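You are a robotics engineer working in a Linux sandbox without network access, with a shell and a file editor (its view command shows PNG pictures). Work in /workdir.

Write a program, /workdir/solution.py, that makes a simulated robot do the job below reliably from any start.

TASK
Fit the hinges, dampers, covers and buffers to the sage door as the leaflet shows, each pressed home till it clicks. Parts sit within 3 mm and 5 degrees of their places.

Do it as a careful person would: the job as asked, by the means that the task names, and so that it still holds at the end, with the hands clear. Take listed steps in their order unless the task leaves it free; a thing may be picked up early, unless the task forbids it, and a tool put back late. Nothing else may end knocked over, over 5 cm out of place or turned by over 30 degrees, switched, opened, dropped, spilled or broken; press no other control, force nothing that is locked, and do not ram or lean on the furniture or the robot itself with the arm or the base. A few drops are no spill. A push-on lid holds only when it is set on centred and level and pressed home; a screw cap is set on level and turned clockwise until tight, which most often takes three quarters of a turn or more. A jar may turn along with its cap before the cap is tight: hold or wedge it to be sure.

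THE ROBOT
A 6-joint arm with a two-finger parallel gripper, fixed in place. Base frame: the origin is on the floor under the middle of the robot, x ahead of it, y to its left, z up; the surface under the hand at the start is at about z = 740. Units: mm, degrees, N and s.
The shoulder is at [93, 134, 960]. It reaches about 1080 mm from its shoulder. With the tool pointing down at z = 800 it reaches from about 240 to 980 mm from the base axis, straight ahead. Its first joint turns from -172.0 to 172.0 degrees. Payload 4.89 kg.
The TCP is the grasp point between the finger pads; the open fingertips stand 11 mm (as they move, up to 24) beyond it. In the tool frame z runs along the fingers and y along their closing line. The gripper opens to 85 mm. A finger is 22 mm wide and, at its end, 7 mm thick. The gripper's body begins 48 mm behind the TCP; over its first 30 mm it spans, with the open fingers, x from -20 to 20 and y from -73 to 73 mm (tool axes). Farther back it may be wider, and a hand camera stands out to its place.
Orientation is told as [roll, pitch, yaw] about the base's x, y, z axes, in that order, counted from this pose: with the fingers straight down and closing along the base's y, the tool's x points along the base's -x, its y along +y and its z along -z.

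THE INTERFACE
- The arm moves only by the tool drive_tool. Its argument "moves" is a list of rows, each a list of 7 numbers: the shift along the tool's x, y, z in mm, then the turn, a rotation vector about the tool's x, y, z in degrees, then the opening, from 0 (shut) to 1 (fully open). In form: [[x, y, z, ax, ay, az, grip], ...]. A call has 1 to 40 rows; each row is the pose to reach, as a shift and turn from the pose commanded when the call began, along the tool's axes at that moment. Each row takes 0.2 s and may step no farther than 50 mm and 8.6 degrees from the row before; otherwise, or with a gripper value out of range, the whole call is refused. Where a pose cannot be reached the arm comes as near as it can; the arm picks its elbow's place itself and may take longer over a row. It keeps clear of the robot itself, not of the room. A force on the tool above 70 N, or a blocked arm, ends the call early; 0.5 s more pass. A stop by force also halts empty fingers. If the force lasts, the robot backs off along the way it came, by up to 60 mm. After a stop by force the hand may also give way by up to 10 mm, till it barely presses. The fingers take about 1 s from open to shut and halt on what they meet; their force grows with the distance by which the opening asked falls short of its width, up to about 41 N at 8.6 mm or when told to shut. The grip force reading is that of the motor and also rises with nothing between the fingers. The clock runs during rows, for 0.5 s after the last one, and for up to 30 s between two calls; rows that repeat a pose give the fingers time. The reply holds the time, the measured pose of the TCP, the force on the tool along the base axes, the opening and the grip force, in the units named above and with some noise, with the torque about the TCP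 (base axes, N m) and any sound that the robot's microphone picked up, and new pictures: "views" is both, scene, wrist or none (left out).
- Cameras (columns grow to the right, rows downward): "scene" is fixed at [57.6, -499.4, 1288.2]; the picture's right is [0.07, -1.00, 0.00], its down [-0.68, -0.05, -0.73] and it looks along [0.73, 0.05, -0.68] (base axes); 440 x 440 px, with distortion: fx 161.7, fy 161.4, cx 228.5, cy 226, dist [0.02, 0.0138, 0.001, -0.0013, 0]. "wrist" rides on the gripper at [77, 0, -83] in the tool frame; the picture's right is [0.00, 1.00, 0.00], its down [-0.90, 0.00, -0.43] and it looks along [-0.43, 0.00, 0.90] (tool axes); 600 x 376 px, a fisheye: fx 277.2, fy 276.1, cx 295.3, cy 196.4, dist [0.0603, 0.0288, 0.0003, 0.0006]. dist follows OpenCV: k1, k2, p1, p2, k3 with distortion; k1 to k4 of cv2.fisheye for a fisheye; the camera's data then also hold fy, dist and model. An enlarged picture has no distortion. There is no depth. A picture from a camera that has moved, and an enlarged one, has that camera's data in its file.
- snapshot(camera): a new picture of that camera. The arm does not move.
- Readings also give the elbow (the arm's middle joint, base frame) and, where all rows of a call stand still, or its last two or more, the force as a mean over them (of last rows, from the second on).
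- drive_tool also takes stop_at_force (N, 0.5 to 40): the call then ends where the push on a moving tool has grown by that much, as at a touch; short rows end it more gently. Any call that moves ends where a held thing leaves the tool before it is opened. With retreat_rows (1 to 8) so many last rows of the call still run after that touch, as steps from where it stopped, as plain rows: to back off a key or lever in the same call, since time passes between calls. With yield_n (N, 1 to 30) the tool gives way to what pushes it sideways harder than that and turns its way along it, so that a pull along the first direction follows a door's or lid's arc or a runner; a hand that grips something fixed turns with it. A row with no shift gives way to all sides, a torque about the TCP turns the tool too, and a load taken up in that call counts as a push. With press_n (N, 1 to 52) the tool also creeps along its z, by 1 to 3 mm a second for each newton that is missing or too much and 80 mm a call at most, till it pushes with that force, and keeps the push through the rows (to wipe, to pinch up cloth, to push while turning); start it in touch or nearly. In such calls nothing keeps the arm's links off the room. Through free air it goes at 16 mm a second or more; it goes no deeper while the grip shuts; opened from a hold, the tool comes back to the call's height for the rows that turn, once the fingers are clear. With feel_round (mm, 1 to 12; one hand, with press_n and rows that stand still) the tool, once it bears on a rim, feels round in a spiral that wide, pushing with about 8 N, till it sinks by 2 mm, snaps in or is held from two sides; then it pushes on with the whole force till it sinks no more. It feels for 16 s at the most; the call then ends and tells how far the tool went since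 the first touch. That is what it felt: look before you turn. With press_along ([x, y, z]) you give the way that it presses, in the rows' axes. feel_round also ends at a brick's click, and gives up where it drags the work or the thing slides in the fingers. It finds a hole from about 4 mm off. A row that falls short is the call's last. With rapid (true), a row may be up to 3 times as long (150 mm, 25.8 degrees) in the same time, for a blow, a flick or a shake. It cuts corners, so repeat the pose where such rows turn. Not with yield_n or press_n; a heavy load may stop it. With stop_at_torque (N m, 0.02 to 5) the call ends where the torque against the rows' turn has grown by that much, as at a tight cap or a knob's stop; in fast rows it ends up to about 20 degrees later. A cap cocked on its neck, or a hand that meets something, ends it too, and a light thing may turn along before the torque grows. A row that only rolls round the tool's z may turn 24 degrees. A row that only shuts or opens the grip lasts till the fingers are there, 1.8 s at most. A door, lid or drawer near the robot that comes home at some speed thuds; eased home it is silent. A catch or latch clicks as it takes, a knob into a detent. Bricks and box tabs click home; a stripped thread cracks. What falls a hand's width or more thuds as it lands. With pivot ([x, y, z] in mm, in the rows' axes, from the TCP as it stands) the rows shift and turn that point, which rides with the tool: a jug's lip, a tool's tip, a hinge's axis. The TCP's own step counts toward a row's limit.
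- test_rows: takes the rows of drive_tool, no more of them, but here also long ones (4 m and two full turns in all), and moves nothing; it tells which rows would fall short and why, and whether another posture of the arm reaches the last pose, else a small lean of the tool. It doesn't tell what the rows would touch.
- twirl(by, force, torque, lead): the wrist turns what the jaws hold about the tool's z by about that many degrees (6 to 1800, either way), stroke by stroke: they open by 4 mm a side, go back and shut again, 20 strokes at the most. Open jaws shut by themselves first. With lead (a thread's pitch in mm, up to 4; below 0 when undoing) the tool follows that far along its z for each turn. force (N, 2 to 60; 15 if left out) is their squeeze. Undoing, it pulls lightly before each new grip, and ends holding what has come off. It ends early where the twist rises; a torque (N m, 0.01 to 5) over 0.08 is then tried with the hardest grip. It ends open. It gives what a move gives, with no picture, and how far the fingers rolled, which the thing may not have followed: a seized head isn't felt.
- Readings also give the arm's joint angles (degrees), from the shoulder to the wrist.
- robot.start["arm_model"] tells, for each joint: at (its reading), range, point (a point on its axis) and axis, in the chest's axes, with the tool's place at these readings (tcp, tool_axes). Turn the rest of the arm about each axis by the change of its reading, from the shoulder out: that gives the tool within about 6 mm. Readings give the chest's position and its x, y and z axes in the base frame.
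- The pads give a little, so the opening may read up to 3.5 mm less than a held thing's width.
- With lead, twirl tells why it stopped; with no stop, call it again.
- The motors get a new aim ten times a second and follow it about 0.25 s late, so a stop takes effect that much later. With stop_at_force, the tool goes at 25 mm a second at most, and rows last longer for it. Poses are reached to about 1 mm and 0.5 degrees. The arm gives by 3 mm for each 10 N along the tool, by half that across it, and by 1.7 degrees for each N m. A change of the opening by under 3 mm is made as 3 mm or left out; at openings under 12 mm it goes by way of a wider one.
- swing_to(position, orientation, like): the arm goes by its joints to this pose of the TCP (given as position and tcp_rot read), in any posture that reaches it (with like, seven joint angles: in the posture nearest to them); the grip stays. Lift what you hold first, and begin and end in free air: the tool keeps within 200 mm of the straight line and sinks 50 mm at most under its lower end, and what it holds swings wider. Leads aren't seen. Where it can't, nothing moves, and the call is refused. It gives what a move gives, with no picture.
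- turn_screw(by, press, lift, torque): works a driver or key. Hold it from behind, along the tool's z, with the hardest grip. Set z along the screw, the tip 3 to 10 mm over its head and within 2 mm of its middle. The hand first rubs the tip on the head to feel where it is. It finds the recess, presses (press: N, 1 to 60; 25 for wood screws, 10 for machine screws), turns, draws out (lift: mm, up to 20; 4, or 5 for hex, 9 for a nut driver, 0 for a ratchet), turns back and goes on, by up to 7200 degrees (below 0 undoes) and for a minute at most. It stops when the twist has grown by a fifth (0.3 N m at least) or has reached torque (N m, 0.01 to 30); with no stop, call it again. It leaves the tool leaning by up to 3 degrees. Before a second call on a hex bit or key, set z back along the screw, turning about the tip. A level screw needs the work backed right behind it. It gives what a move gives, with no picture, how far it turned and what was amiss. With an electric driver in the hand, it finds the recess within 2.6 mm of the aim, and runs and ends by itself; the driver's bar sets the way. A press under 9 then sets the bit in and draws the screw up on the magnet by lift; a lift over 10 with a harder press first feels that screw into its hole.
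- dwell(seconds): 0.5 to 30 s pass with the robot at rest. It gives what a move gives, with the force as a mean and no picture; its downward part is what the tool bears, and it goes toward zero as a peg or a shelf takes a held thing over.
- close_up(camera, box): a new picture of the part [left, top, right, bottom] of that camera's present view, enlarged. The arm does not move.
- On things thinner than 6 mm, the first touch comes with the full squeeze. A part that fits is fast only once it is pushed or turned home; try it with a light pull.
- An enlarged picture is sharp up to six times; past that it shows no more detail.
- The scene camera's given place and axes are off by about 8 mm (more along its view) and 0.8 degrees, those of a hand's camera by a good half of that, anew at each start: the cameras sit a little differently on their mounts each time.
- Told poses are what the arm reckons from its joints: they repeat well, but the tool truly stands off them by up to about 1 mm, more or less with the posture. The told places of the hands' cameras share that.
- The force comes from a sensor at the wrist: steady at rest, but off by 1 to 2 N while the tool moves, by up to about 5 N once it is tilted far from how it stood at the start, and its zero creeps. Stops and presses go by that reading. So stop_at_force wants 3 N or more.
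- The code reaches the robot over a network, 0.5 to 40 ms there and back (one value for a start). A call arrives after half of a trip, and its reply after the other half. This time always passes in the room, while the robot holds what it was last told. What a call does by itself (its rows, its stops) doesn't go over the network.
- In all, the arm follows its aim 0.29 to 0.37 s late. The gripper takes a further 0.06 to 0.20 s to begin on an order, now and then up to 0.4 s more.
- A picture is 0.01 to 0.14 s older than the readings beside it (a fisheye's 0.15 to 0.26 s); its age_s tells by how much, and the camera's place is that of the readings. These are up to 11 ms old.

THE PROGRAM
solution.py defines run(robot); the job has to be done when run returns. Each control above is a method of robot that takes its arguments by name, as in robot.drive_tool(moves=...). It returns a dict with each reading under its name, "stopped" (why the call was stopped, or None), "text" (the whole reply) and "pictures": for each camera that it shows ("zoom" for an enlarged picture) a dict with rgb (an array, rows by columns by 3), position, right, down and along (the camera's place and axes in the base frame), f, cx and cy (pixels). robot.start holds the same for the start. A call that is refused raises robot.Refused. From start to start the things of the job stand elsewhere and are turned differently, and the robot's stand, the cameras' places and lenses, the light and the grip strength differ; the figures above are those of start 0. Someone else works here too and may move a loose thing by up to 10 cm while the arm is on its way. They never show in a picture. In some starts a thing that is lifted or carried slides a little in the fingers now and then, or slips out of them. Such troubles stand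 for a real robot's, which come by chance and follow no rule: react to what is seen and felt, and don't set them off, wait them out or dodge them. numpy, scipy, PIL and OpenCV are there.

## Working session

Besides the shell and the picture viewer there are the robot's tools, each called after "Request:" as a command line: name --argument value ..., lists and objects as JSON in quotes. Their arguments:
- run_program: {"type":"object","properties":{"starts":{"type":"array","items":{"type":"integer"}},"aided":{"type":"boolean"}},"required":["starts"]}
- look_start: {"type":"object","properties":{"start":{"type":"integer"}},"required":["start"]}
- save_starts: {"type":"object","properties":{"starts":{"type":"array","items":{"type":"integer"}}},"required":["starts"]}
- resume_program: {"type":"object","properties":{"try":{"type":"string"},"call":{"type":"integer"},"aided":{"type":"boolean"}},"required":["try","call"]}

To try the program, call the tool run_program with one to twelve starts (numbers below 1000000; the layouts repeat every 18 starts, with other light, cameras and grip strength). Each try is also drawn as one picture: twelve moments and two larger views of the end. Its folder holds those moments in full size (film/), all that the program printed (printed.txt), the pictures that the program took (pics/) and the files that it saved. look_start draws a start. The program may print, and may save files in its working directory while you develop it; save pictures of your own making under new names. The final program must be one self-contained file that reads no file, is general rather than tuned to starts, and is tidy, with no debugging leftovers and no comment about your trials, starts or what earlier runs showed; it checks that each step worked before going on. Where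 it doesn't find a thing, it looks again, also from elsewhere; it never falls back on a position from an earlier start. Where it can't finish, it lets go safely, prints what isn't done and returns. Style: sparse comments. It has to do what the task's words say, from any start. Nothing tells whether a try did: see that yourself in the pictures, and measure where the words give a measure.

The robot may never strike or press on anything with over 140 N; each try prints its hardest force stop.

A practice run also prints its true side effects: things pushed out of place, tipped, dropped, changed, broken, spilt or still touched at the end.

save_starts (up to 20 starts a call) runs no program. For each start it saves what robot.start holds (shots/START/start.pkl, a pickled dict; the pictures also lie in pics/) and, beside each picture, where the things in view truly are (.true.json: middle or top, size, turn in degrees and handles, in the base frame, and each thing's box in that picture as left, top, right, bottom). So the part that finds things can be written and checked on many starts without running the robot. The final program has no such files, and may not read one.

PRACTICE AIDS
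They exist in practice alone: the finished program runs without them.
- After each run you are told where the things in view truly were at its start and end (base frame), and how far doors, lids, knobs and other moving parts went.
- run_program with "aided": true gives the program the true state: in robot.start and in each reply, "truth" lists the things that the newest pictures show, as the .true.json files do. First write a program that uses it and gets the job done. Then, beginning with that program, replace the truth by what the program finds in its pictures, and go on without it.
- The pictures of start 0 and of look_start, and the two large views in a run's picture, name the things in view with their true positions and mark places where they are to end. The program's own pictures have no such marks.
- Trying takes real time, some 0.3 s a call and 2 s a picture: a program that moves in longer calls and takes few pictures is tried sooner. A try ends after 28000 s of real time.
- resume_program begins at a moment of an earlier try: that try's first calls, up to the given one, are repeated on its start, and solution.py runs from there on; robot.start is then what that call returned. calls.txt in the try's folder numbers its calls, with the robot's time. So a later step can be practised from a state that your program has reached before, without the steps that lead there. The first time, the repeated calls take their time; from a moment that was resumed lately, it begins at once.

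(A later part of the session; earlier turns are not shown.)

```bash
cd /workdir; cat runs/032_start181/log.txt | tail -80; echo ------; cat runs/032_start163/log.txt | tail -60
```

```text
[ 128.0 c63 v29] inspect [-437.1  116.   -38. ]
[ 134.6 c67 v31]   identify [-424.4  115.3  -26. ] 2203 55 -0.26 -> ('hinge', array([-428. ,  117.3,  -24.3]), array([-0.04,  0.46, -0.89])) 0.79 4.5s
[ 134.6 c67 v31] stock {'hinge': 2, 'cup cover': 2, 'damper': 2, 'arm cover': 2, 'buffer': 2}
[ 134.6 c67 v31] pick turn buffer [-109.4 -144.9  -38. ] cost 86 w 4.7 open 25 lean 30/60 [ -9.34  16.18 -18.16]
[ 156.2 c69 v32]   fit BUFFER [-0.02 -0.58 -0.01  0.    0.    0.11] 1.0
[ 161.2 c72 v32]   touch 0.05 lat [-0.09 -0.25] True
[ 161.2 c72 v32]   fit BUFFER [ 0.09 -0.15 -0.01  0.    0.    0.1 ] 1.0
[ 165.5 c75 v32]   grip 0.0
[ 165.5 c75 v32] !!! left buffer: the fingers missed the buffer
[ 166.7 c76 v32] inspect [-110.  -144.4  -38. ]
[ 171.8 c80 v34]   identify [-110.  -142.5  -38. ] 143 7 -0.04 -> ('buffer', array([-109.2, -141.9,  -37.3]), array([0.03, 0.02, 1.  ])) 0.82 0.7s
[ 171.8 c80 v34] pick turn buffer [-109.2 -141.9  -37.3] cost 93 w 4.7 open 25 lean 18/70 [-14.95  -5.44 -21.19]
[ 195.8 c82 v35]   fit BUFFER [-0.63 -0.18  0.02 -0.02 -0.01 -0.49] 0.91
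[ 203.5 c87 v35]   picked True width 4.8 27.0 [-0.27  0.   -0.03  0.   -0.07  0.  ]
[ 203.5 c87 v35] set down [  11.2 -101.4   22.1]
[ 214.9 c91 v35]   touch 1.05 lat [-0.2  -0.18] True
[ 217.6 c93 v35] pick fit buffer [ -0.  -82.    6.2] cost 155 w 12.3 open 32 lean 10/80 [-19.03  -6.93  15.81]
[ 221.0 c95 v36]   fit BUFFER [-0.24  0.64 -0.26  0.51  0.19 -0.  ] 0.99
[ 226.0 c98 v36]   touch 0.11 lat [0.27 0.27] True
[ 226.0 c98 v36]   fit BUFFER [-0.01  0.   -0.07  0.04  0.02 -0.  ] 0.99
[ 229.9 c101 v36]   picked True width 12.4 29.3 [ 0.09 -0.   -0.33  0.   -0.1   0.  ]
[ 238.4 c104 v37]   in hand [-0.27 -0.9  -0.    0.02 -0.05  0.22] 0.61 free [-0.27 -0.92  0.    0.03 -0.17  0.25] 0.66
[ 238.4 c104 v37]   took [-0.27 -0.9  -0.    0.02 -0.05  0.22]
[ 238.4 c104 v37]   fit BUFFER_HOLE [ 1.82 -0.14  0.    0.    0.    0.  ] 1.0
[ 238.4 c104 v37]   fit BUFFER_HOLE [-0.16 -0.15 -0.    0.    0.    0.  ] 1.0
[ 244.0 c108 v37]   touch 6.82 lat [-0.14  0.13] True
[ 245.9 c109 v37]   push 6 [-0.78 -0.23  5.32] F [-1.8  2.9  1.5] w 12.4
[ 247.7 c110 v37]   push 6 [-1.7  -0.44  2.42] F [-0.9  2.1  2.9] w 12.4
[ 249.5 c111 v37]   push 6 [-1.7  -0.16  0.82] F [0.9 1.6 5.6] w 12.4
[ 250.8 c112 v37]   push 6 [-1.56 -0.16  0.82] F [-2.75  2.    5.7 ] w 12.4
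[ 252.4 c113 v37]   push 16 [-1.56 -0.02  0.52] F [-3.26  2.06 13.64] w 12.4
[ 254.0 c114 v37]    heard  snap
[ 254.0 c114 v37]   push 23 [-1.63  0.05 -0.48] F [-3.12  1.74 20.69] w 12.4
[ 255.7 c115 v37]   push 2 [-1.42 -0.02 -0.28] F [-2.89  1.86  6.42] w 12.4
[ 258.1 c118 v38]   fit BUFFER [ 1.32  0.01  0.33 -0.    0.2   0.  ] 0.93
[ 258.1 c118 v38] ===== right buffer
[ 258.1 c118 v38] pick free buffer [-216.4   93.4  -38.5] cost 63 w 15.1 open 29 lean 0/0 [-20.73  -5.67   5.57]
[ 268.7 c121 v39]   fit BUFFER [-1.12 -0.18  1.22  9.12  9.07  0.06] 0.92
[ 268.7 c121 v39]   picked False width 28.8 0.1 False
[ 268.7 c121 v39] pick free buffer [-217.3   92.4  -37.6] cost 45 w 15.8 open 30 lean 12/12 [-20.48  -7.65   0.53]
[ 277.6 c124 v40]   fit BUFFER [ 0.84  0.37 -1.31 -1.77  6.8   0.68] 0.96
[ 277.6 c124 v40]   picked False width 28.8 0.1 False
[ 277.6 c124 v40] pick free buffer [-216.    93.2  -38. ] cost 52 w 15.8 open 30 lean 0/0 [-21.26  -5.17   0.18]
[ 290.2 c127 v41]   fit BUFFER [-2.71 -0.93  0.97 -0.28  0.49 -0.01] 1.0
[ 290.2 c127 v41]   picked False width 28.8 0.2 False
[ 290.2 c127 v41] pick turn buffer [-218.    92.5  -35.9] cost 52 w 4.7 open 25 lean 13/10 [-20.63   0.   -16.58]
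[ 293.9 c129 v42]   fit BUFFER [ 0.15  1.15  0.13 -0.1  -0.13 -0.2 ] 1.0
[ 301.6 c134 v42]   grip 0.0
[ 301.6 c134 v42] !!! right buffer: the fingers missed the buffer
[ 302.8 c135 v42] inspect [-217.3   91.6  -38. ]
[ 308.7 c139 v44]   identify [-215.2   91.2  -38. ] 144 8 -0.09 -> ('buffer', array([-215.5,   91.4,  -37.4]), array([ 0.88, -0.08,  0.48])) 0.92 1.2s
[ 308.7 c139 v44] pick turn buffer [-215.5   91.4  -37.4] cost 75 w 4.7 open 25 lean 19/10 [-21.12   0.   -16.66]
[ 318.0 c142 v45]   fit BUFFER [-0.18 -0.96 -1.15 -0.9  -1.61 -0.49] 0.98
[ 326.1 c147 v45]   grip 0.0
[ 326.1 c147 v45] !!! right buffer: the fingers missed the buffer
[ 327.3 c148 v45] inspect [-215.5   92.8  -38. ]
[ 333.8 c153 v47]   identify [-216.8   91.   -38. ] 142 9 0.0 -> ('buffer', array([-216.5,   92.8,  -39. ]), array([ 0.99, -0.  ,  0.14])) 0.95 0.6s
[ 333.8 c153 v47] pick free buffer [-216.5   92.8  -39. ] cost 60 w 15.3 open 29 lean 0/0 [-20.96  -4.95   5.31]
[ 343.6 c155 v48]   fit BUFFER [-1.71 -0.9   1.26  1.16  1.   -0.03] 1.0
[ 351.0 c160 v48]   picked True width 13.1 29.2 [-1.23 -0.    0.2  -0.   -0.02  0.  ]
[ 351.0 c160 v48] set down [-8.5 -1.9 22.3]
[ 358.8 c164 v48]   touch -0.23 lat [0.41 0.22] True
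[ 361.3 c166 v48] inspect [ 0. -0.  2.]
[ 365.9 c170 v50]   identify [ 4.6 -0.6  2. ] 128 8 0.23 -> ('buffer', array([3.6, 0.3, 0.2]), array([ 1., -0., -0.])) 0.93 0.5s
[ 365.9 c170 v50]   identify [-117.4  -44.7    2. ] 49 11 -0.77 -> None 0.55 0.7s
[ 365.9 c170 v50] pick fit buffer [3.6 0.3 0.2] cost 146 w 12.3 open 32 lean 10/80 [-20.25   0.    15.81]
[ 370.0 c172 v51]   fit BUFFER [-0.    0.27  0.49  0.59 -0.   -0.  ] 0.99
[ 374.9 c175 v51]   touch 0.11 lat [-0.2   0.07] True
[ 374.9 c175 v51]   fit BUFFER [-0.    0.   -0.07  0.05 -0.   -0.  ] 0.99
[ 378.8 c178 v51]   picked True width 12.4 29.1 [ 0.25  0.   -0.26 -0.   -0.1   0.  ]
[ 383.7 c180 v52]   in hand [-0.16 -1.08 -0.01  0.03 -0.1   0.25] 0.63 free [-0.06 -1.06 -0.02  0.03 -0.71  0.26] 0.63
[ 383.7 c180 v52]   took [-0.16 -1.08 -0.01  0.03 -0.1   0.25]
[ 383.7 c180 v52]   fit BUFFER_HOLE [-0.76 -0.92  0.    0.   -0.    0.  ] 1.0
[ 383.7 c180 v52]   fit BUFFER_HOLE [ 0.18  0.04 -0.    0.   -0.    0.  ] 1.0
[ 388.8 c183 v52]   touch 1.69 lat [0.34 0.12] True
[ 390.5 c184 v52]    heard  snap
[ 390.5 c184 v52]   push 16 [0.62 0.4  0.09] F [ 1.1   2.25 11.23] w 12.4
[ 392.1 c185 v52]   push 2 [0.55 0.33 0.39] F [0.02 1.96 4.02] w 12.4
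[ 394.8 c188 v53]   fit BUFFER [0.87 0.09 0.27 0.01 0.17 0.01] 0.94
[ 397.3 c189 v53] !!! all parts are fitted
------
[ 154.3 c72 v32]   touch -0.17 lat [-0.1 -0.6] True
[ 154.3 c72 v32]   fit BUFFER [ 0.3  -0.37 -0.01  0.    0.    0.32] 1.0
[ 158.1 c75 v32]   picked True width 4.8 27.3 [ 0.43 -0.    1.12 -0.    0.1   0.  ]
[ 158.1 c75 v32] set down [ 9.7 16.7 18.9]
[ 167.9 c79 v32]   touch 1.67 lat [ 0.22 -0.16] True
[ 170.3 c81 v32] pick fit buffer [-0.   0.   0.2] cost 155 w 12.3 open 32 lean 10/80 [-13.02  15.51  15.81]
[ 173.5 c83 v33]   fit BUFFER [ 0.5   0.42  0.47  0.35 -0.42  0.  ] 0.98
[ 178.5 c86 v33]   touch 0.3 lat [ 0.02 -0.44] True
[ 178.5 c86 v33]   fit BUFFER [ 0.    0.    0.08  0.02 -0.02  0.  ] 0.98
[ 182.3 c89 v33]   picked True width 12.4 30.3 [ 0.49  0.   -0.69  0.    0.1   0.  ]
[ 188.2 c91 v34]   in hand [-0.34 -0.73 -0.01  0.02 -0.03  0.15] 0.65 free [-0.37 -0.73  0.01  0.02  0.03  0.15] 0.65
[ 188.2 c91 v34]   took [-0.34 -0.73 -0.01  0.02 -0.03  0.15]
[ 188.2 c91 v34]   fit BUFFER_HOLE [1.53 0.52 0.   0.   0.   0.  ] 1.0
[ 188.2 c91 v34]   fit BUFFER_HOLE [-0.05  0.17 -0.    0.    0.    0.  ] 1.0
[ 193.6 c95 v34]   touch 6.71 lat [-0.63  0.04] True
[ 195.4 c96 v34]   push 6 [ 0.5  -0.1   6.81] F [3.  1.1 7.6] w 12.4
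[ 197.2 c97 v34]   push 6 [-0.07  0.32  6.21] F [-4.1  2.4  4.7] w 12.4
[ 199.0 c98 v34]   push 6 [-0.99 -1.17  4.51] F [3.2 3.5 2. ] w 12.4
[ 200.8 c99 v34]   push 6 [-1.27 -1.03  1.41] F [3.9 1.  3.1] w 12.4
[ 202.0 c100 v34]   push 6 [-1.2  -0.96  1.21] F [1.53 1.23 6.16] w 12.4
[ 203.6 c101 v34]    heard  snap
[ 203.6 c101 v34]   push 16 [-1.06 -0.81 -0.09] F [ 1.86  0.51 13.72] w 12.4
[ 205.2 c102 v34]   push 2 [-0.92 -0.96  0.11] F [3.83 2.79 3.53] w 12.4
[ 207.6 c105 v35]   fit BUFFER [ 1.33 -0.95  0.39  0.13  0.12  0.05] 0.92
[ 207.6 c105 v35] ===== right buffer
[ 207.6 c105 v35] pick turn buffer [-217.7   90.2  -37.2] cost 89 w 4.7 open 25 lean 4/60 [-18.77   3.31 -18.81]
[ 217.3 c108 v36]   fit BUFFER [ 0.62  0.87 -0.38 -0.22 -0.6  -0.22] 0.55
[ 225.0 c113 v36]   grip 0.0
[ 225.0 c113 v36] !!! right buffer: the fingers missed the buffer
[ 226.2 c114 v36] inspect [-218.3   89.3  -38. ]
[ 232.4 c119 v38]   identify [-227.6   85.1  -38. ] 118 6 -0.07 -> ('buffer', array([-227.3,   85.1,  -38. ]), array([-0., -0.,  1.])) 0.94 0.4s
[ 232.4 c119 v38] pick free buffer [-227.3   85.1  -38. ] cost 5 w 13.9 open 28 lean 0/0 [  0.     0.   -18.97]
[ 264.2 c121 v39]   fit BUFFER [ 0.46 -0.39 -0.01 -0.    0.    0.25] 0.94
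[ 271.7 c126 v39]   picked True width 12.4 30.7 [ 0.02 -0.   -0.61 -0.    0.    0.  ]
[ 271.7 c126 v39] set down [-0.  -0.  23.1]
[ 279.2 c130 v39]   touch -1.88 lat [0.31 0.59] True
[ 281.8 c132 v39] inspect [0. 0. 2.]
[ 286.2 c136 v41]   identify [0.6 0.4 2. ] 117 6 0.05 -> ('buffer', array([0.5, 1. , 2.6]), array([0.  , 0.03, 1.  ])) 0.85 0.7s
[ 286.2 c136 v41] pick turn buffer [0.5 1.  2.6] cost 93 w 4.7 open 25 lean 18/70 [ -2.76 -15.67 -21.19]
[ 313.8 c138 v42]   fit BUFFER [-0.55 -0.64  0.02  0.    0.01  0.23] 0.82
[ 319.1 c141 v42]   touch 0.25 lat [0.08 0.08] True
[ 319.1 c141 v42]   fit BUFFER [-0.01 -0.04  0.    0.    0.01  0.2 ] 0.8
[ 323.1 c144 v42]   picked True width 4.8 28.0 [ 0.13 -0.    0.21  0.   -0.34  0.  ]
[ 323.1 c144 v42] set down [  11.2 -101.4   22.1]
[ 334.4 c148 v42]   touch -0.35 lat [-0.08 -0.41] True
[ 336.8 c150 v42] pick fit buffer [ -0.  -82.    6.2] cost 146 w 12.3 open 32 lean 10/80 [ -3.52 -19.94  15.81]
[ 340.3 c152 v43]   fit BUFFER [-0.33  0.06 -0.35  0.17  0.94  0.  ] 0.99
[ 345.3 c155 v43]   touch 0.2 lat [0.09 0.46] True
[ 345.3 c155 v43]   fit BUFFER [-0.   -0.   -0.    0.01  0.07  0.  ] 0.99
[ 349.1 c158 v43]   picked True width 12.4 30.8 [ 0.24  0.   -0.54 -0.    0.1  -0.  ]
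[ 354.8 c160 v44]   in hand [-0.49 -0.75 -0.02  0.02 -0.23  0.2 ] 0.68 free [-0.44 -0.75 -0.01  0.02 -0.62  0.18] 0.68
[ 354.8 c160 v44]   took [-0.49 -0.75 -0.02  0.02 -0.23  0.2 ]
[ 354.8 c160 v44]   fit BUFFER_HOLE [-0.3  -0.96  0.    0.   -0.    0.  ] 1.0
[ 354.8 c160 v44]   fit BUFFER_HOLE [-0.01 -0.03 -0.    0.   -0.    0.  ] 1.0
[ 360.9 c164 v44]   touch 1.54 lat [ 0.34 -0.18] True
[ 362.5 c165 v44]    heard  snap
[ 362.5 c165 v44]   push 16 [0.48 0.1  0.14] F [ 1.74  1.27 12.01] w 12.4
[ 364.1 c166 v44]   push 2 [0.41 0.03 0.34] F [0.51 0.6  3.75] w 12.4
[ 366.5 c169 v45]   fit BUFFER [-0.07  0.66  0.21 -0.12  0.02 -0.02] 0.89
[ 369.0 c170 v45] !!! all parts are fitted
```

```bash
cd /workdir; ./mk.sh; cat src/a_geom.py src/b_shape.py src/c_models.py src/d_view.py
```

```text
from collections import namedtuple
from functools import lru_cache
from itertools import product

import cv2
import numpy as np
from scipy.optimize import nnls
from scipy.spatial.transform import Rotation

EX, EY, EZ = np.eye(3)


# ---------------------------------------------------------------- frames

def pose(p=(0, 0, 0), R=None):
    T = np.eye(4)
    T[:3, 3] = p
    if R is not None:
        T[:3, :3] = R
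    return T


def shift(x, y, z):
    return pose((x, y, z))


def spin(vector):
    return cv2.Rodrigues(np.radians(np.asarray(vector, float)))[0]


def turn(axis, degrees):
    return pose(R=spin(axis * degrees))


def nudge(x):
    return pose(x[:3], spin(x[3:6]))


def twist(T):
    """The shift and the rotation vector (degrees) of a pose."""
    return np.r_[T[:3, 3], Rotation.from_matrix(T[:3, :3]).as_rotvec(degrees=True)]


def inv(T):
    return pose(-T[:3, :3].T @ T[:3, 3], T[:3, :3].T)


def apply(T, points):
    return np.asarray(points, float) @ T[:3, :3].T + T[:3, 3]


def unit(v):
    v = np.asarray(v, float)
    return v / (np.linalg.norm(v, axis=-1, keepdims=True) + 1e-12)


def norm(v):
    return float(np.linalg.norm(v))


def heading(v):
    return float(np.degrees(np.arctan2(v[1], v[0])))


def flat(x, y, z, yaw):
    return shift(x, y, z) @ turn(EZ, yaw)


def angle(a, b):
    return float(np.degrees(np.arccos(np.clip(unit(a) @ unit(b), -1, 1))))


# ---------------------------------------------------------------- shapes

class Prism:
    """A convex prism with rounded edges, and sample points along those edges.

    tone is -1 for a body darker than what lies round it, 1 for a lighter one, 0 if unknown.
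    """

    def __init__(self, outline, z0, z1, r=0.0, at=None, tone=0, weight=1.0, crease=0.0, gap=1.5):
        at = np.eye(4) if at is None else at
        a = np.asarray(outline, float)
        b = np.roll(a, -1, 0)
        along = np.c_[unit(b - a), np.zeros(len(a))]
        out = np.cross(along, EZ)
        self.solid, self.r = z1 - z0 > 0.3, r
        z0, z1 = z0 + r, z1 - r
        rows = []
        for i in range(len(a)):
            n = max(1, round(norm(b[i] - a[i]) / gap))
            for s in (np.arange(n) + 0.5) / n:
                xy = a[i] + s * (b[i] - a[i])
                if self.solid:
                    rows.append([*xy, z1, *along[i], *out[i], *EZ, crease])
                    rows.append([*xy, z0, *along[i], *out[i], *-EZ, crease])
                else:
                    rows.append([*xy, z1, *along[i], *(0.01 * out[i] - EZ), *EZ, 0])
            n = int((z1 - z0) / gap)
            sharp = out[i] @ out[i - 1] < 0.5
            for s in (np.arange(n) + 0.5) / max(n, 1):
                rows.append([*a[i], z0 + s * (z1 - z0), *EZ, *out[i], *out[i - 1], crease * sharp])
        rows = np.array(rows)
        R = at[:3, :3]
        self.table = np.c_[apply(at, rows[:, :3]), rows[:, 3:6] @ R.T, rows[:, 6:9] @ R.T, rows[:, 9:12] @ R.T,
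                           rows[:, 12], np.tile([r, tone, weight], (len(rows), 1))]
        self.normals = np.vstack([out, EZ, -EZ]) @ R.T
        self.offsets = np.r_[(out[:, :2] * a).sum(1), z1, -z0] + r + self.normals @ at[:3, 3]
        self.corners = apply(at, np.vstack([np.c_[a + r * unit(out + np.roll(out, 1, 0))[:, :2], np.full(len(a), z)]
                                            for z in (z0 - r, z1 + r)]))

    def span(self, eye, points, grow):
        """Where the rays from eye through points enter and leave, as shares of their length."""
        rate = (points - eye) @ self.normals.T
        room = self.offsets + grow - self.normals @ eye
        with np.errstate(divide="ignore", invalid="ignore"):
            t = room / rate
        return np.where(rate < 0, t, -np.inf).max(1), np.where(rate >= 0, t, np.inf).min(1)


def box(x0, x1, y0, y1, z0, z1, r=0.0, **kw):
    return Prism([(x0 + r, y0 + r), (x1 - r, y0 + r), (x1 - r, y1 - r), (x0 + r, y1 - r)], z0, z1, r, **kw)


def cylinder(x, y, radius, z0, z1, r=0.0, sides=28, **kw):
    a = np.arange(sides) * 2 * np.pi / sides
    radius = (radius - r) / np.cos(np.pi / sides)
    return Prism(np.c_[x + radius * np.cos(a), y + radius * np.sin(a)], z0, z1, r, **kw)


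def plate(x0, x1, y0, y1, z0, z1, corner, r=0.0, **kw):
    outline = []
    for k, (x, y) in enumerate([(x1 - corner, y1 - corner), (x0 + corner, y1 - corner),
                                (x0 + corner, y0 + corner), (x1 - corner, y0 + corner)]):
        a = np.radians(90 * k + np.linspace(0, 90, 5))
        outline += list(np.c_[x + (corner - r) * np.cos(a), y + (corner - r) * np.sin(a)])
    return Prism(outline, z0, z1, r, **kw)


class Shape:
    """A body made of prisms. Of a plain one, only the outer silhouette shows in a picture.

    It is taken to hide what lies behind it and within halo of its outline.
    """

    def __init__(self, prisms, plain=False, halo=0.4):
        self.prisms, self.plain, self.halo = prisms, plain, halo
        self.table = np.vstack([p.table for p in prisms])
        self.owner = np.concatenate([np.full(len(p.table), i) for i, p in enumerate(prisms)])
        self.corners = np.vstack([p.corners for p in prisms])
        self.middle = (self.corners.min(0) + self.corners.max(0)) / 2

    def hides(self, eye, points):
        hidden = np.zeros(len(points), bool)
        for prism in self.prisms:
            near, far = prism.span(eye, points, self.halo)
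            hidden |= (near < far) & (near < 1) & (far > 0)
        return hidden

    def gaps(self, points):
        """How far points are from a shape that is made of boxes."""
        return np.min([np.linalg.norm(np.maximum(points @ p.normals.T - p.offsets + p.r, 0), axis=1) - p.r
                       for p in self.prisms], axis=0)

    def edges(self, eye):
        """The edge points in sight from eye, with their outward directions, tones and weights."""
        t = self.table
        ray = unit(t[:, :3] - eye)
        front1, front2 = (ray * t[:, 6:9]).sum(1) < 0, (ray * t[:, 9:12]).sum(1) < 0
        rim = front1 != front2
        keep = (rim | (front1 & front2 & (t[:, 12] > 0))) & (t[:, 15] > 0)
        t, ray, rim, owner = t[keep], ray[keep], rim[keep], self.owner[keep]
        both = unit(t[:, 6:9] + t[:, 9:12])
        side = unit(np.cross(t[:, 3:6], ray))
        side *= np.where(rim, np.sign((side * both).sum(1)), np.sign((side * t[:, 6:9]).sum(1)))[:, None]
        points = t[:, :3] + t[:, 13:14] * np.where(rim[:, None], side, both)
        keep = np.ones(len(t), bool)
        for i, prism in enumerate(self.prisms):
            if prism.solid:
                near, far = prism.span(eye, points, -0.05)
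                keep &= ~((near < far) & ((near < 1) | self.plain) & (owner != i))
        weight = t[:, 15] * np.where(rim, 1, t[:, 12])
        return points[keep], t[keep, 3:6], side[keep], t[keep, 14], weight[keep]


# ---------------------------------------------------------------- the things of the job
# The door's frame: its top face's middle, y toward the hinge edge. A part's frame is parallel to
# that once the part is fitted.

TABLE = 740.0
DOOR_HEIGHT = 46.0
BORES = [(-110, 87.5), (110, 87.5)]
BUFFER_HOLES = [(-150, -85), (150, -85)]


def hole(x, y, radius, **kw):
    return cylinder(x, y, radius, -0.01, 0, sides=48 if radius > 10 else 24, tone=-1, **kw)


BORE = Shape([hole(0, 0, 17.5), hole(-22.5, -9.5, 4), hole(22.5, -9.5, 4)])
BUFFER_HOLE = Shape([hole(0, 0, 2.5, at=shift(0, 0, -0.7))])
DOOR_HOLES = Shape([hole(x + dx, y + dy, r) for x, y in BORES for dx, dy, r in ((0, 0, 17.5), (-22.5, -9.5, 4), (22.5, -9.5, 4))]
                   + [hole(x, y, 2.5, at=shift(0, 0, -0.7)) for x, y in BUFFER_HOLES])
DOOR = Shape(DOOR_HOLES.prisms + [box(-180, 180, -110, 110, -0.01, 0, gap=4, weight=0.5)])
SLAB = Shape([box(-180, 180, -110, 110, -19, 0, gap=99)])
JIG = Shape([box(*sides, -DOOR_HEIGHT, top, gap=99) for *sides, top in (
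    (-180, 180, -110, -55, 0), (-180, 180, 55, 110, 0), (-180, -125, -110, 110, 0), (125, 180, -110, 110, 0),
    (-201, 201, -61, 61, -6), (-101, 101, -130, 0, -6), (-152, 152, 0, 122, -6), (-210, 210, -134, 166, -37),
    (-118, -102, 121, 163, 8), (102, 118, 121, 163, 8))], halo=-0.8)
SCREWS = Shape([cylinder(x, y, 6, -37, -36, sides=10) for x in (-197, 197) for y in (-120, 152)])
REST = Shape([box(-95, 95, -70, 70, 0, 12, 0.5, crease=1, gap=4), box(-80, 80, 50.5, 65, 12, 32, 0.5, crease=1, gap=4)],
             halo=-0.8)
LEAFLET = Shape([Prism([(-96.5, 0), (96.5, 0), (38, 265)], -210, 210, at=pose(R=np.c_[EY, EZ, EX]), gap=10)])

HINGE = Shape([plate(-31, 31, -21, -1, 0, 2, 5, 0.3),
               cylinder(0, 0, 17.2, -11.5, 0, 1.5, sides=36),
               box(-8.9, 8.9, 10.3, 78, 8, 22, 0.6),
               box(-6.4, 6.4, 2.2, 15, 0, 12.5, 1.2, weight=0.5),
               box(-11, 11, -1, 14, 0, 0.29, tone=-1),
               *[cylinder(x, -9.5, 3.9, 2, 3.5, 0.2, sides=16) for x in (-22.5, 22.5)],
               *[cylinder(x, -9.5, 3.6, -10, 0, 0.8, sides=16) for x in (-22.5, 22.5)],
               *[cylinder(0, y, 3.4, 22, 22.1, sides=16, tone=-1, weight=2) for y in (30, 60)],
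               *[box(-7.6, 7.6, y - 1, y + 1, 21, 24, 0.7, weight=0.3) for y in (12.3, 45.3, 76.3)]])
CUP_COVER = Shape([box(-33.8, 33.8, -11.3, 11.3, 0, 4.5, 2, tone=-1),
                   box(-33.8, 33.8, -11.3, -9.3, -3.5, 0, 0.7, tone=-1),
                   box(-33.8, -31.8, -9.3, 11.3, -3.5, 0, 0.7, tone=-1),
                   box(31.8, 33.8, -9.3, 11.3, -3.5, 0, 0.7, tone=-1)], plain=True)
DAMPER = Shape([box(-11.7, 11.7, -14.9, 14.9, 0, 13.2, 1.4),
                box(-11.7, -9.6, -14.8, 14.8, -7.8, 0, 0.5, tone=-1),
                box(9.6, 11.7, -14.8, 14.8, -7.8, 0, 0.5, tone=-1),
                cylinder(0, 7.55, 3, 14, 22.9, 0.4, sides=16, at=turn(EX, 90))], plain=True)
ARM_COVER = Shape([box(-11.6, 11.6, -13.85, 13.85, 0, 3.5, 1.6, tone=-1),
                   box(-11.35, -9.7, -13.8, 13.8, -8, 0, 0.5, tone=-1),
                   box(9.7, 11.35, -13.8, 13.8, -8, 0, 0.5, tone=-1)], plain=True)
BUFFER = Shape([cylinder(0, 0, 6.12, 1, 8.4, 0.9, sides=24), cylinder(0, 0, 6.12, 0, 7.5, 0.1, sides=24),
                cylinder(0, 0, 3, 6.9, 9.15, 0.5, sides=16), cylinder(0, 0, 2.38, -6.8, 0, 0.8, sides=12)], plain=True)


# ---------------------------------------------------------------- pictures

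class View:
    """A picture with its camera. fix is the camera's true pose as seen from its told one."""

    def __init__(self, picture, fix=None):
        axes = np.c_[picture["right"], picture["down"], picture["along"]]
        self.told = pose(picture["position"], Rotation.from_matrix(axes).as_matrix())
        self.pose = self.told if fix is None else self.told @ fix
        self.rgb = np.asarray(picture["rgb"])
        self.f = np.array([picture["f"], picture.get("fy", picture["f"])], float)
        self.centre = np.array([picture["cx"], picture["cy"]], float)
        self.fisheye = picture.get("model") == "fisheye"
        self.dist = np.asarray(picture.get("dist", np.zeros(5)), float)
        self.size = np.array(self.rgb.shape[1::-1])
        self.blurred = {}

    def pixels(self, q):
        """Points in the camera's frame, as pixels."""
        q = np.atleast_2d(q)
        k = self.dist
        if self.fisheye:
            r = np.hypot(q[:, 0], q[:, 1]) + 1e-9
            a = np.arctan2(r, q[:, 2])
            xy = q[:, :2] * (a * (1 + k[0] * a ** 2 + k[1] * a ** 4 + k[2] * a ** 6 + k[3] * a ** 8) / r)[:, None]
        else:
            xy = q[:, :2] / np.maximum(q[:, 2:], 1e-3)
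            if k.any():
                x, y = xy.T
                r2 = x * x + y * y
                xy = xy * (1 + k[0] * r2 + k[1] * r2 ** 2 + k[4] * r2 ** 3)[:, None] + np.c_[
                    2 * k[2] * x * y + k[3] * (r2 + 2 * x * x), k[2] * (r2 + 2 * y * y) + 2 * k[3] * x * y]
        return xy * self.f + self.centre

    def project(self, points):
        return self.pixels(apply(inv(self.pose), points))

    def rays(self, uv):
        """The ways from the camera through the pixels of an enlarged picture."""
        xy = (np.atleast_2d(uv) - self.centre) / self.f
        return unit(np.c_[xy, np.ones(len(xy))]) @ self.pose[:3, :3].T

    def onto(self, uv, z):
        rays = self.rays(uv)
        return self.pose[:3, 3] + rays * ((z - self.pose[2, 3]) / rays[:, 2:])

    def inside(self, uv, margin=0):
        return np.all((uv >= margin) & (uv <= self.size - 1 - margin), axis=-1)

    def tones(self, blur):
        """Lightness and two hues, on a scale that hardly depends on the light's strength."""
        if blur not in self.blurred:
            r, g, b = np.log(cv2.GaussianBlur(self.rgb.astype(np.float32), (0, 0), blur) + 40).transpose(2, 0, 1)
            self.blurred[blur] = np.dstack([(r + g + b) / 3, 1.5 * (r - b), 3 * (g - (r + b) / 2)])
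        return self.blurred[blur]

    def silhouette(self, shape, T, rim=0):
        """The pixels that a shape at T in the camera's frame covers, and rim more round them."""
        mask = np.zeros(self.size[::-1], np.uint8)
        for prism in shape.prisms:
            q = apply(T, prism.corners)
            if q[:, 2].max() > 0:
                cv2.fillConvexPoly(mask, cv2.convexHull(np.clip(self.pixels(q), -9e3, 9e3).round().astype(np.int32)), 1)
        return cv2.dilate(mask, np.ones((2 * rim + 1, 2 * rim + 1))) > 0

    def edge_map(self, slack):
        """For eight directions, how clear an edge lies across each, within slack pixels of each pixel."""
        gx, gy = (cv2.Sobel(self.tones(1.0), -1, *d) * 0.45 for d in ((1, 0), (0, 1)))
        strength = np.array([np.linalg.norm(gx * np.cos(a) + gy * np.sin(a), axis=2) for a in np.arange(8) * np.pi / 8])
        clear = np.clip((strength - 0.05) / 0.15, 0, 1) * (strength > 0.9 * strength.max(0))
        disc = cv2.getStructuringElement(cv2.MORPH_ELLIPSE, (2 * slack + 1, 2 * slack + 1))
        return np.array([cv2.GaussianBlur(cv2.dilate(c.astype(np.float32), disc), (0, 0), slack) for c in clear])

    def plan(self, frame, x0, x1, y0, y1, step):
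        """The picture laid out on the xy plane of a frame, and which of its cells are in view."""
        x, y = np.meshgrid(np.arange(x0, x1, step), np.arange(y0, y1, step))
        q = apply(inv(self.pose) @ frame, np.c_[x.ravel(), y.ravel(), np.zeros(x.size)])
        uv = self.pixels(q).astype(np.float32).reshape(*x.shape, 2)
        seen = self.inside(uv, 1) & (unit(q)[:, 2] > 0.45).reshape(x.shape)
        return cv2.remap(self.rgb, uv[..., 0], uv[..., 1], cv2.INTER_LINEAR), seen


def match_edges(view, shape, T, reach, screens=()):
    """Finds the picture's edges within reach (mm) of those of a shape at T in the camera's frame.

    screens are (shape, pose in the camera's frame) of what may stand in front of it.
    """
    points, along, side, tone, weight = shape.edges(inv(T)[:3, 3])
    q = apply(T, points)
    uv = view.pixels(q)
    keep = view.inside(uv, 4)
    for other, at in screens:
        back = inv(at)
        keep &= ~other.hides(back[:3, 3], apply(back, q))
    if keep.sum() < 6:
        return None
    points, along, side, tone, weight, q, uv = (v[keep] for v in (points, along, side, tone, weight, q, uv))
    tangent = unit(view.pixels(q + 0.1 * along @ T[:3, :3].T) - uv)
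    normal = np.c_[-tangent[:, 1], tangent[:, 0]]
    normal *= np.sign(((view.pixels(q + 0.1 * side @ T[:3, :3].T) - uv) * normal).sum(1))[:, None]
    scale = view.f[0] / np.median(q[:, 2])
    n = int(max(3, reach * scale))
    blur = 1.0 if n < 9 else 1.6
    steps = np.arange(-n - 2, n + 3)
    image = view.tones(blur)
    profile = 0
    for off in (-3, -1.5, 0, 1.5, 3):
        at = (uv[:, None] + steps[None, :, None] * normal[:, None] + off * tangent[:, None]).astype(np.float32)
        profile = profile + cv2.remap(image, at[..., 0], at[..., 1], cv2.INTER_LINEAR, borderMode=cv2.BORDER_REPLICATE) / 5
    slope = (profile[:, 2:] - profile[:, :-2]) * (0.8 + blur)
    strength = np.linalg.norm(slope, axis=2) * np.where(slope[..., 0] * tone[:, None] > 0, 0.15, 1)
    left, mid, right = strength[:, :-2], strength[:, 1:-1], strength[:, 2:]
    merit = np.sqrt(mid) * (mid >= left) * (mid >= right) * np.exp(-0.7 * (steps[2:-2] / n) ** 2)
    best = merit.argmax(1)
    rows = np.arange(len(best))
    a, b, c = left[rows, best], mid[rows, best], right[rows, best]
    found = steps[2:-2][best] + np.clip((c - a) / (2 * (2 * b - a - c) + 1e-9), -0.5, 0.5)
    sure = np.clip((b - 0.04) / 0.12, 0, 1) * (merit[rows, best] > 0)
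    return dict(points=points, normal=normal, goal=((uv + found[:, None] * normal) * normal).sum(1),
                weight=weight, sure=sure, scale=scale, uv=uv, found=found)


def align(jobs, place, spread, reaches):
    """Fits a model to the edges in some pictures.

    jobs are (view, shape, screens); place(x) gives each shape's pose in its camera's frame; spread
    is how far each of the numbers x may stray from zero. Returns x and the share of edges that fit.
    """
    spread = np.asarray(spread, float)
    x = np.zeros(len(spread))
    for reach in reaches:
        found = [match_edges(view, shape, T, reach, screens) for (view, shape, screens), T in zip(jobs, place(x))]
        used = [m for m in found if m]
        if not used:
            return x, 0.0
        weight = np.concatenate([m["weight"] for m in used])
        sure = np.concatenate([m["sure"] for m in used])

        def misses(x):
            return np.concatenate([((job[0].pixels(apply(T, m["points"])) * m["normal"]).sum(1) - m["goal"]) / m["scale"]
                                   for job, T, m in zip(jobs, place(x), found) if m])

        miss = misses(x)
        slope = np.array([(misses(x + 1e-3 * e) - miss) / 1e-3 for e in np.eye(len(x))]).T
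        step = np.zeros(len(x))
        for width in np.maximum(reach * np.array([0.7, 0.45, 0.3, 0.2]), 0.12):
            w = weight * sure / (1 + ((miss + slope @ step) / width) ** 2) ** 2 / (0.35 + 0.3 * reach) ** 2
            step = -np.linalg.solve(slope.T @ (slope * w[:, None]) + np.diag(spread ** -2),
                                    slope.T @ (w * miss) + x * spread ** -2)
        x = x + step
    near = np.concatenate([np.full(len(m["sure"]), max(0.35, 1.4 / m["scale"])) for m in used])
    return x, float((weight * sure * (np.abs(misses(x)) < near)).sum() / weight.sum())


def search(view, edge_map, shape, guesses, reach, step):
    """Slides each guessed pose about on the level to where most edges fit. Returns the poses, best first."""
    grid = np.arange(-reach, reach + step / 2, step)
    slides = np.array([(x, y, 0) for x in grid for y in grid if np.hypot(x, y) <= reach + step / 2])
    found = []
    for T in guesses:
        points, along, _, _, weight = shape.edges(apply(inv(T), view.pose[:3, 3]))
        some = slice(None, None, max(1, len(points) // 70))
        points, along, weight = apply(T, points[some]), along[some] @ T[:3, :3].T, weight[some]
        du, dv = (view.project(points + 0.1 * along) - view.project(points)).T
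        across = np.round(np.arctan2(du, -dv) / (np.pi / 8)).astype(int) % 8
        uv = view.project((points + slides[:, None]).reshape(-1, 3)).reshape(len(slides), -1, 2)
        u, v = np.clip(uv, 0, view.size - 1).round().astype(int).transpose(2, 0, 1)
        score = (edge_map[across, v, u] * view.inside(uv)) @ weight / weight.sum()
        found.append((score.max(), shift(*slides[score.argmax()]) @ T))
    return [T for _, T in sorted(found, key=lambda f: -f[0])]


def relief(view, shape, T):
    """The share of the light and shade within a shape's outline that its faces and hollows explain."""
    eye = apply(inv(T), view.pose[:3, 3])
    rim = 2 * max(1, round(0.55 * view.f[0] / norm(eye))) + 1
    inner = cv2.erode(view.silhouette(shape, inv(view.pose) @ T).astype(np.uint8), np.ones((rim, rim))) > 0
    uv = np.argwhere(inner & ~view.silhouette(*view.hand, 3))[:, ::-1]
    uv = uv[::1 + len(uv) // 3000]
    rays = view.rays(uv) @ T[:3, :3]
    points = eye + rays * (norm(eye) - 40)
    for _ in range(30):
        points += rays * np.minimum(shape.gaps(points), 20)[:, None]
    hit = shape.gaps(points) < 0.1
    if hit.sum() < 100:
        return 0.0
    points, uv = points[hit], uv[hit]
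    normals = unit(np.array([shape.gaps(points + e) - shape.gaps(points - e) for e in 0.15 * np.eye(3)]).T)
    light = view.tones(0.8)[uv[:, 1], uv[:, 0], 0]
    table = np.c_[np.minimum(light, np.percentile(light, 97)), normals @ T[2, :3],
                  shape.gaps(points + 0.8 * normals), shape.gaps(points + 2.5 * normals)]
    u = (uv - uv.mean(0)) / 50
    trend = np.c_[np.ones(len(u)), u, u ** 2, u.prod(1)]
    table -= trend @ np.linalg.lstsq(trend, table, rcond=None)[0]
    return 1 - (nnls(table[:, 1:], table[:, 0])[1] / (norm(table[:, 0]) + 1e-9)) ** 2
```

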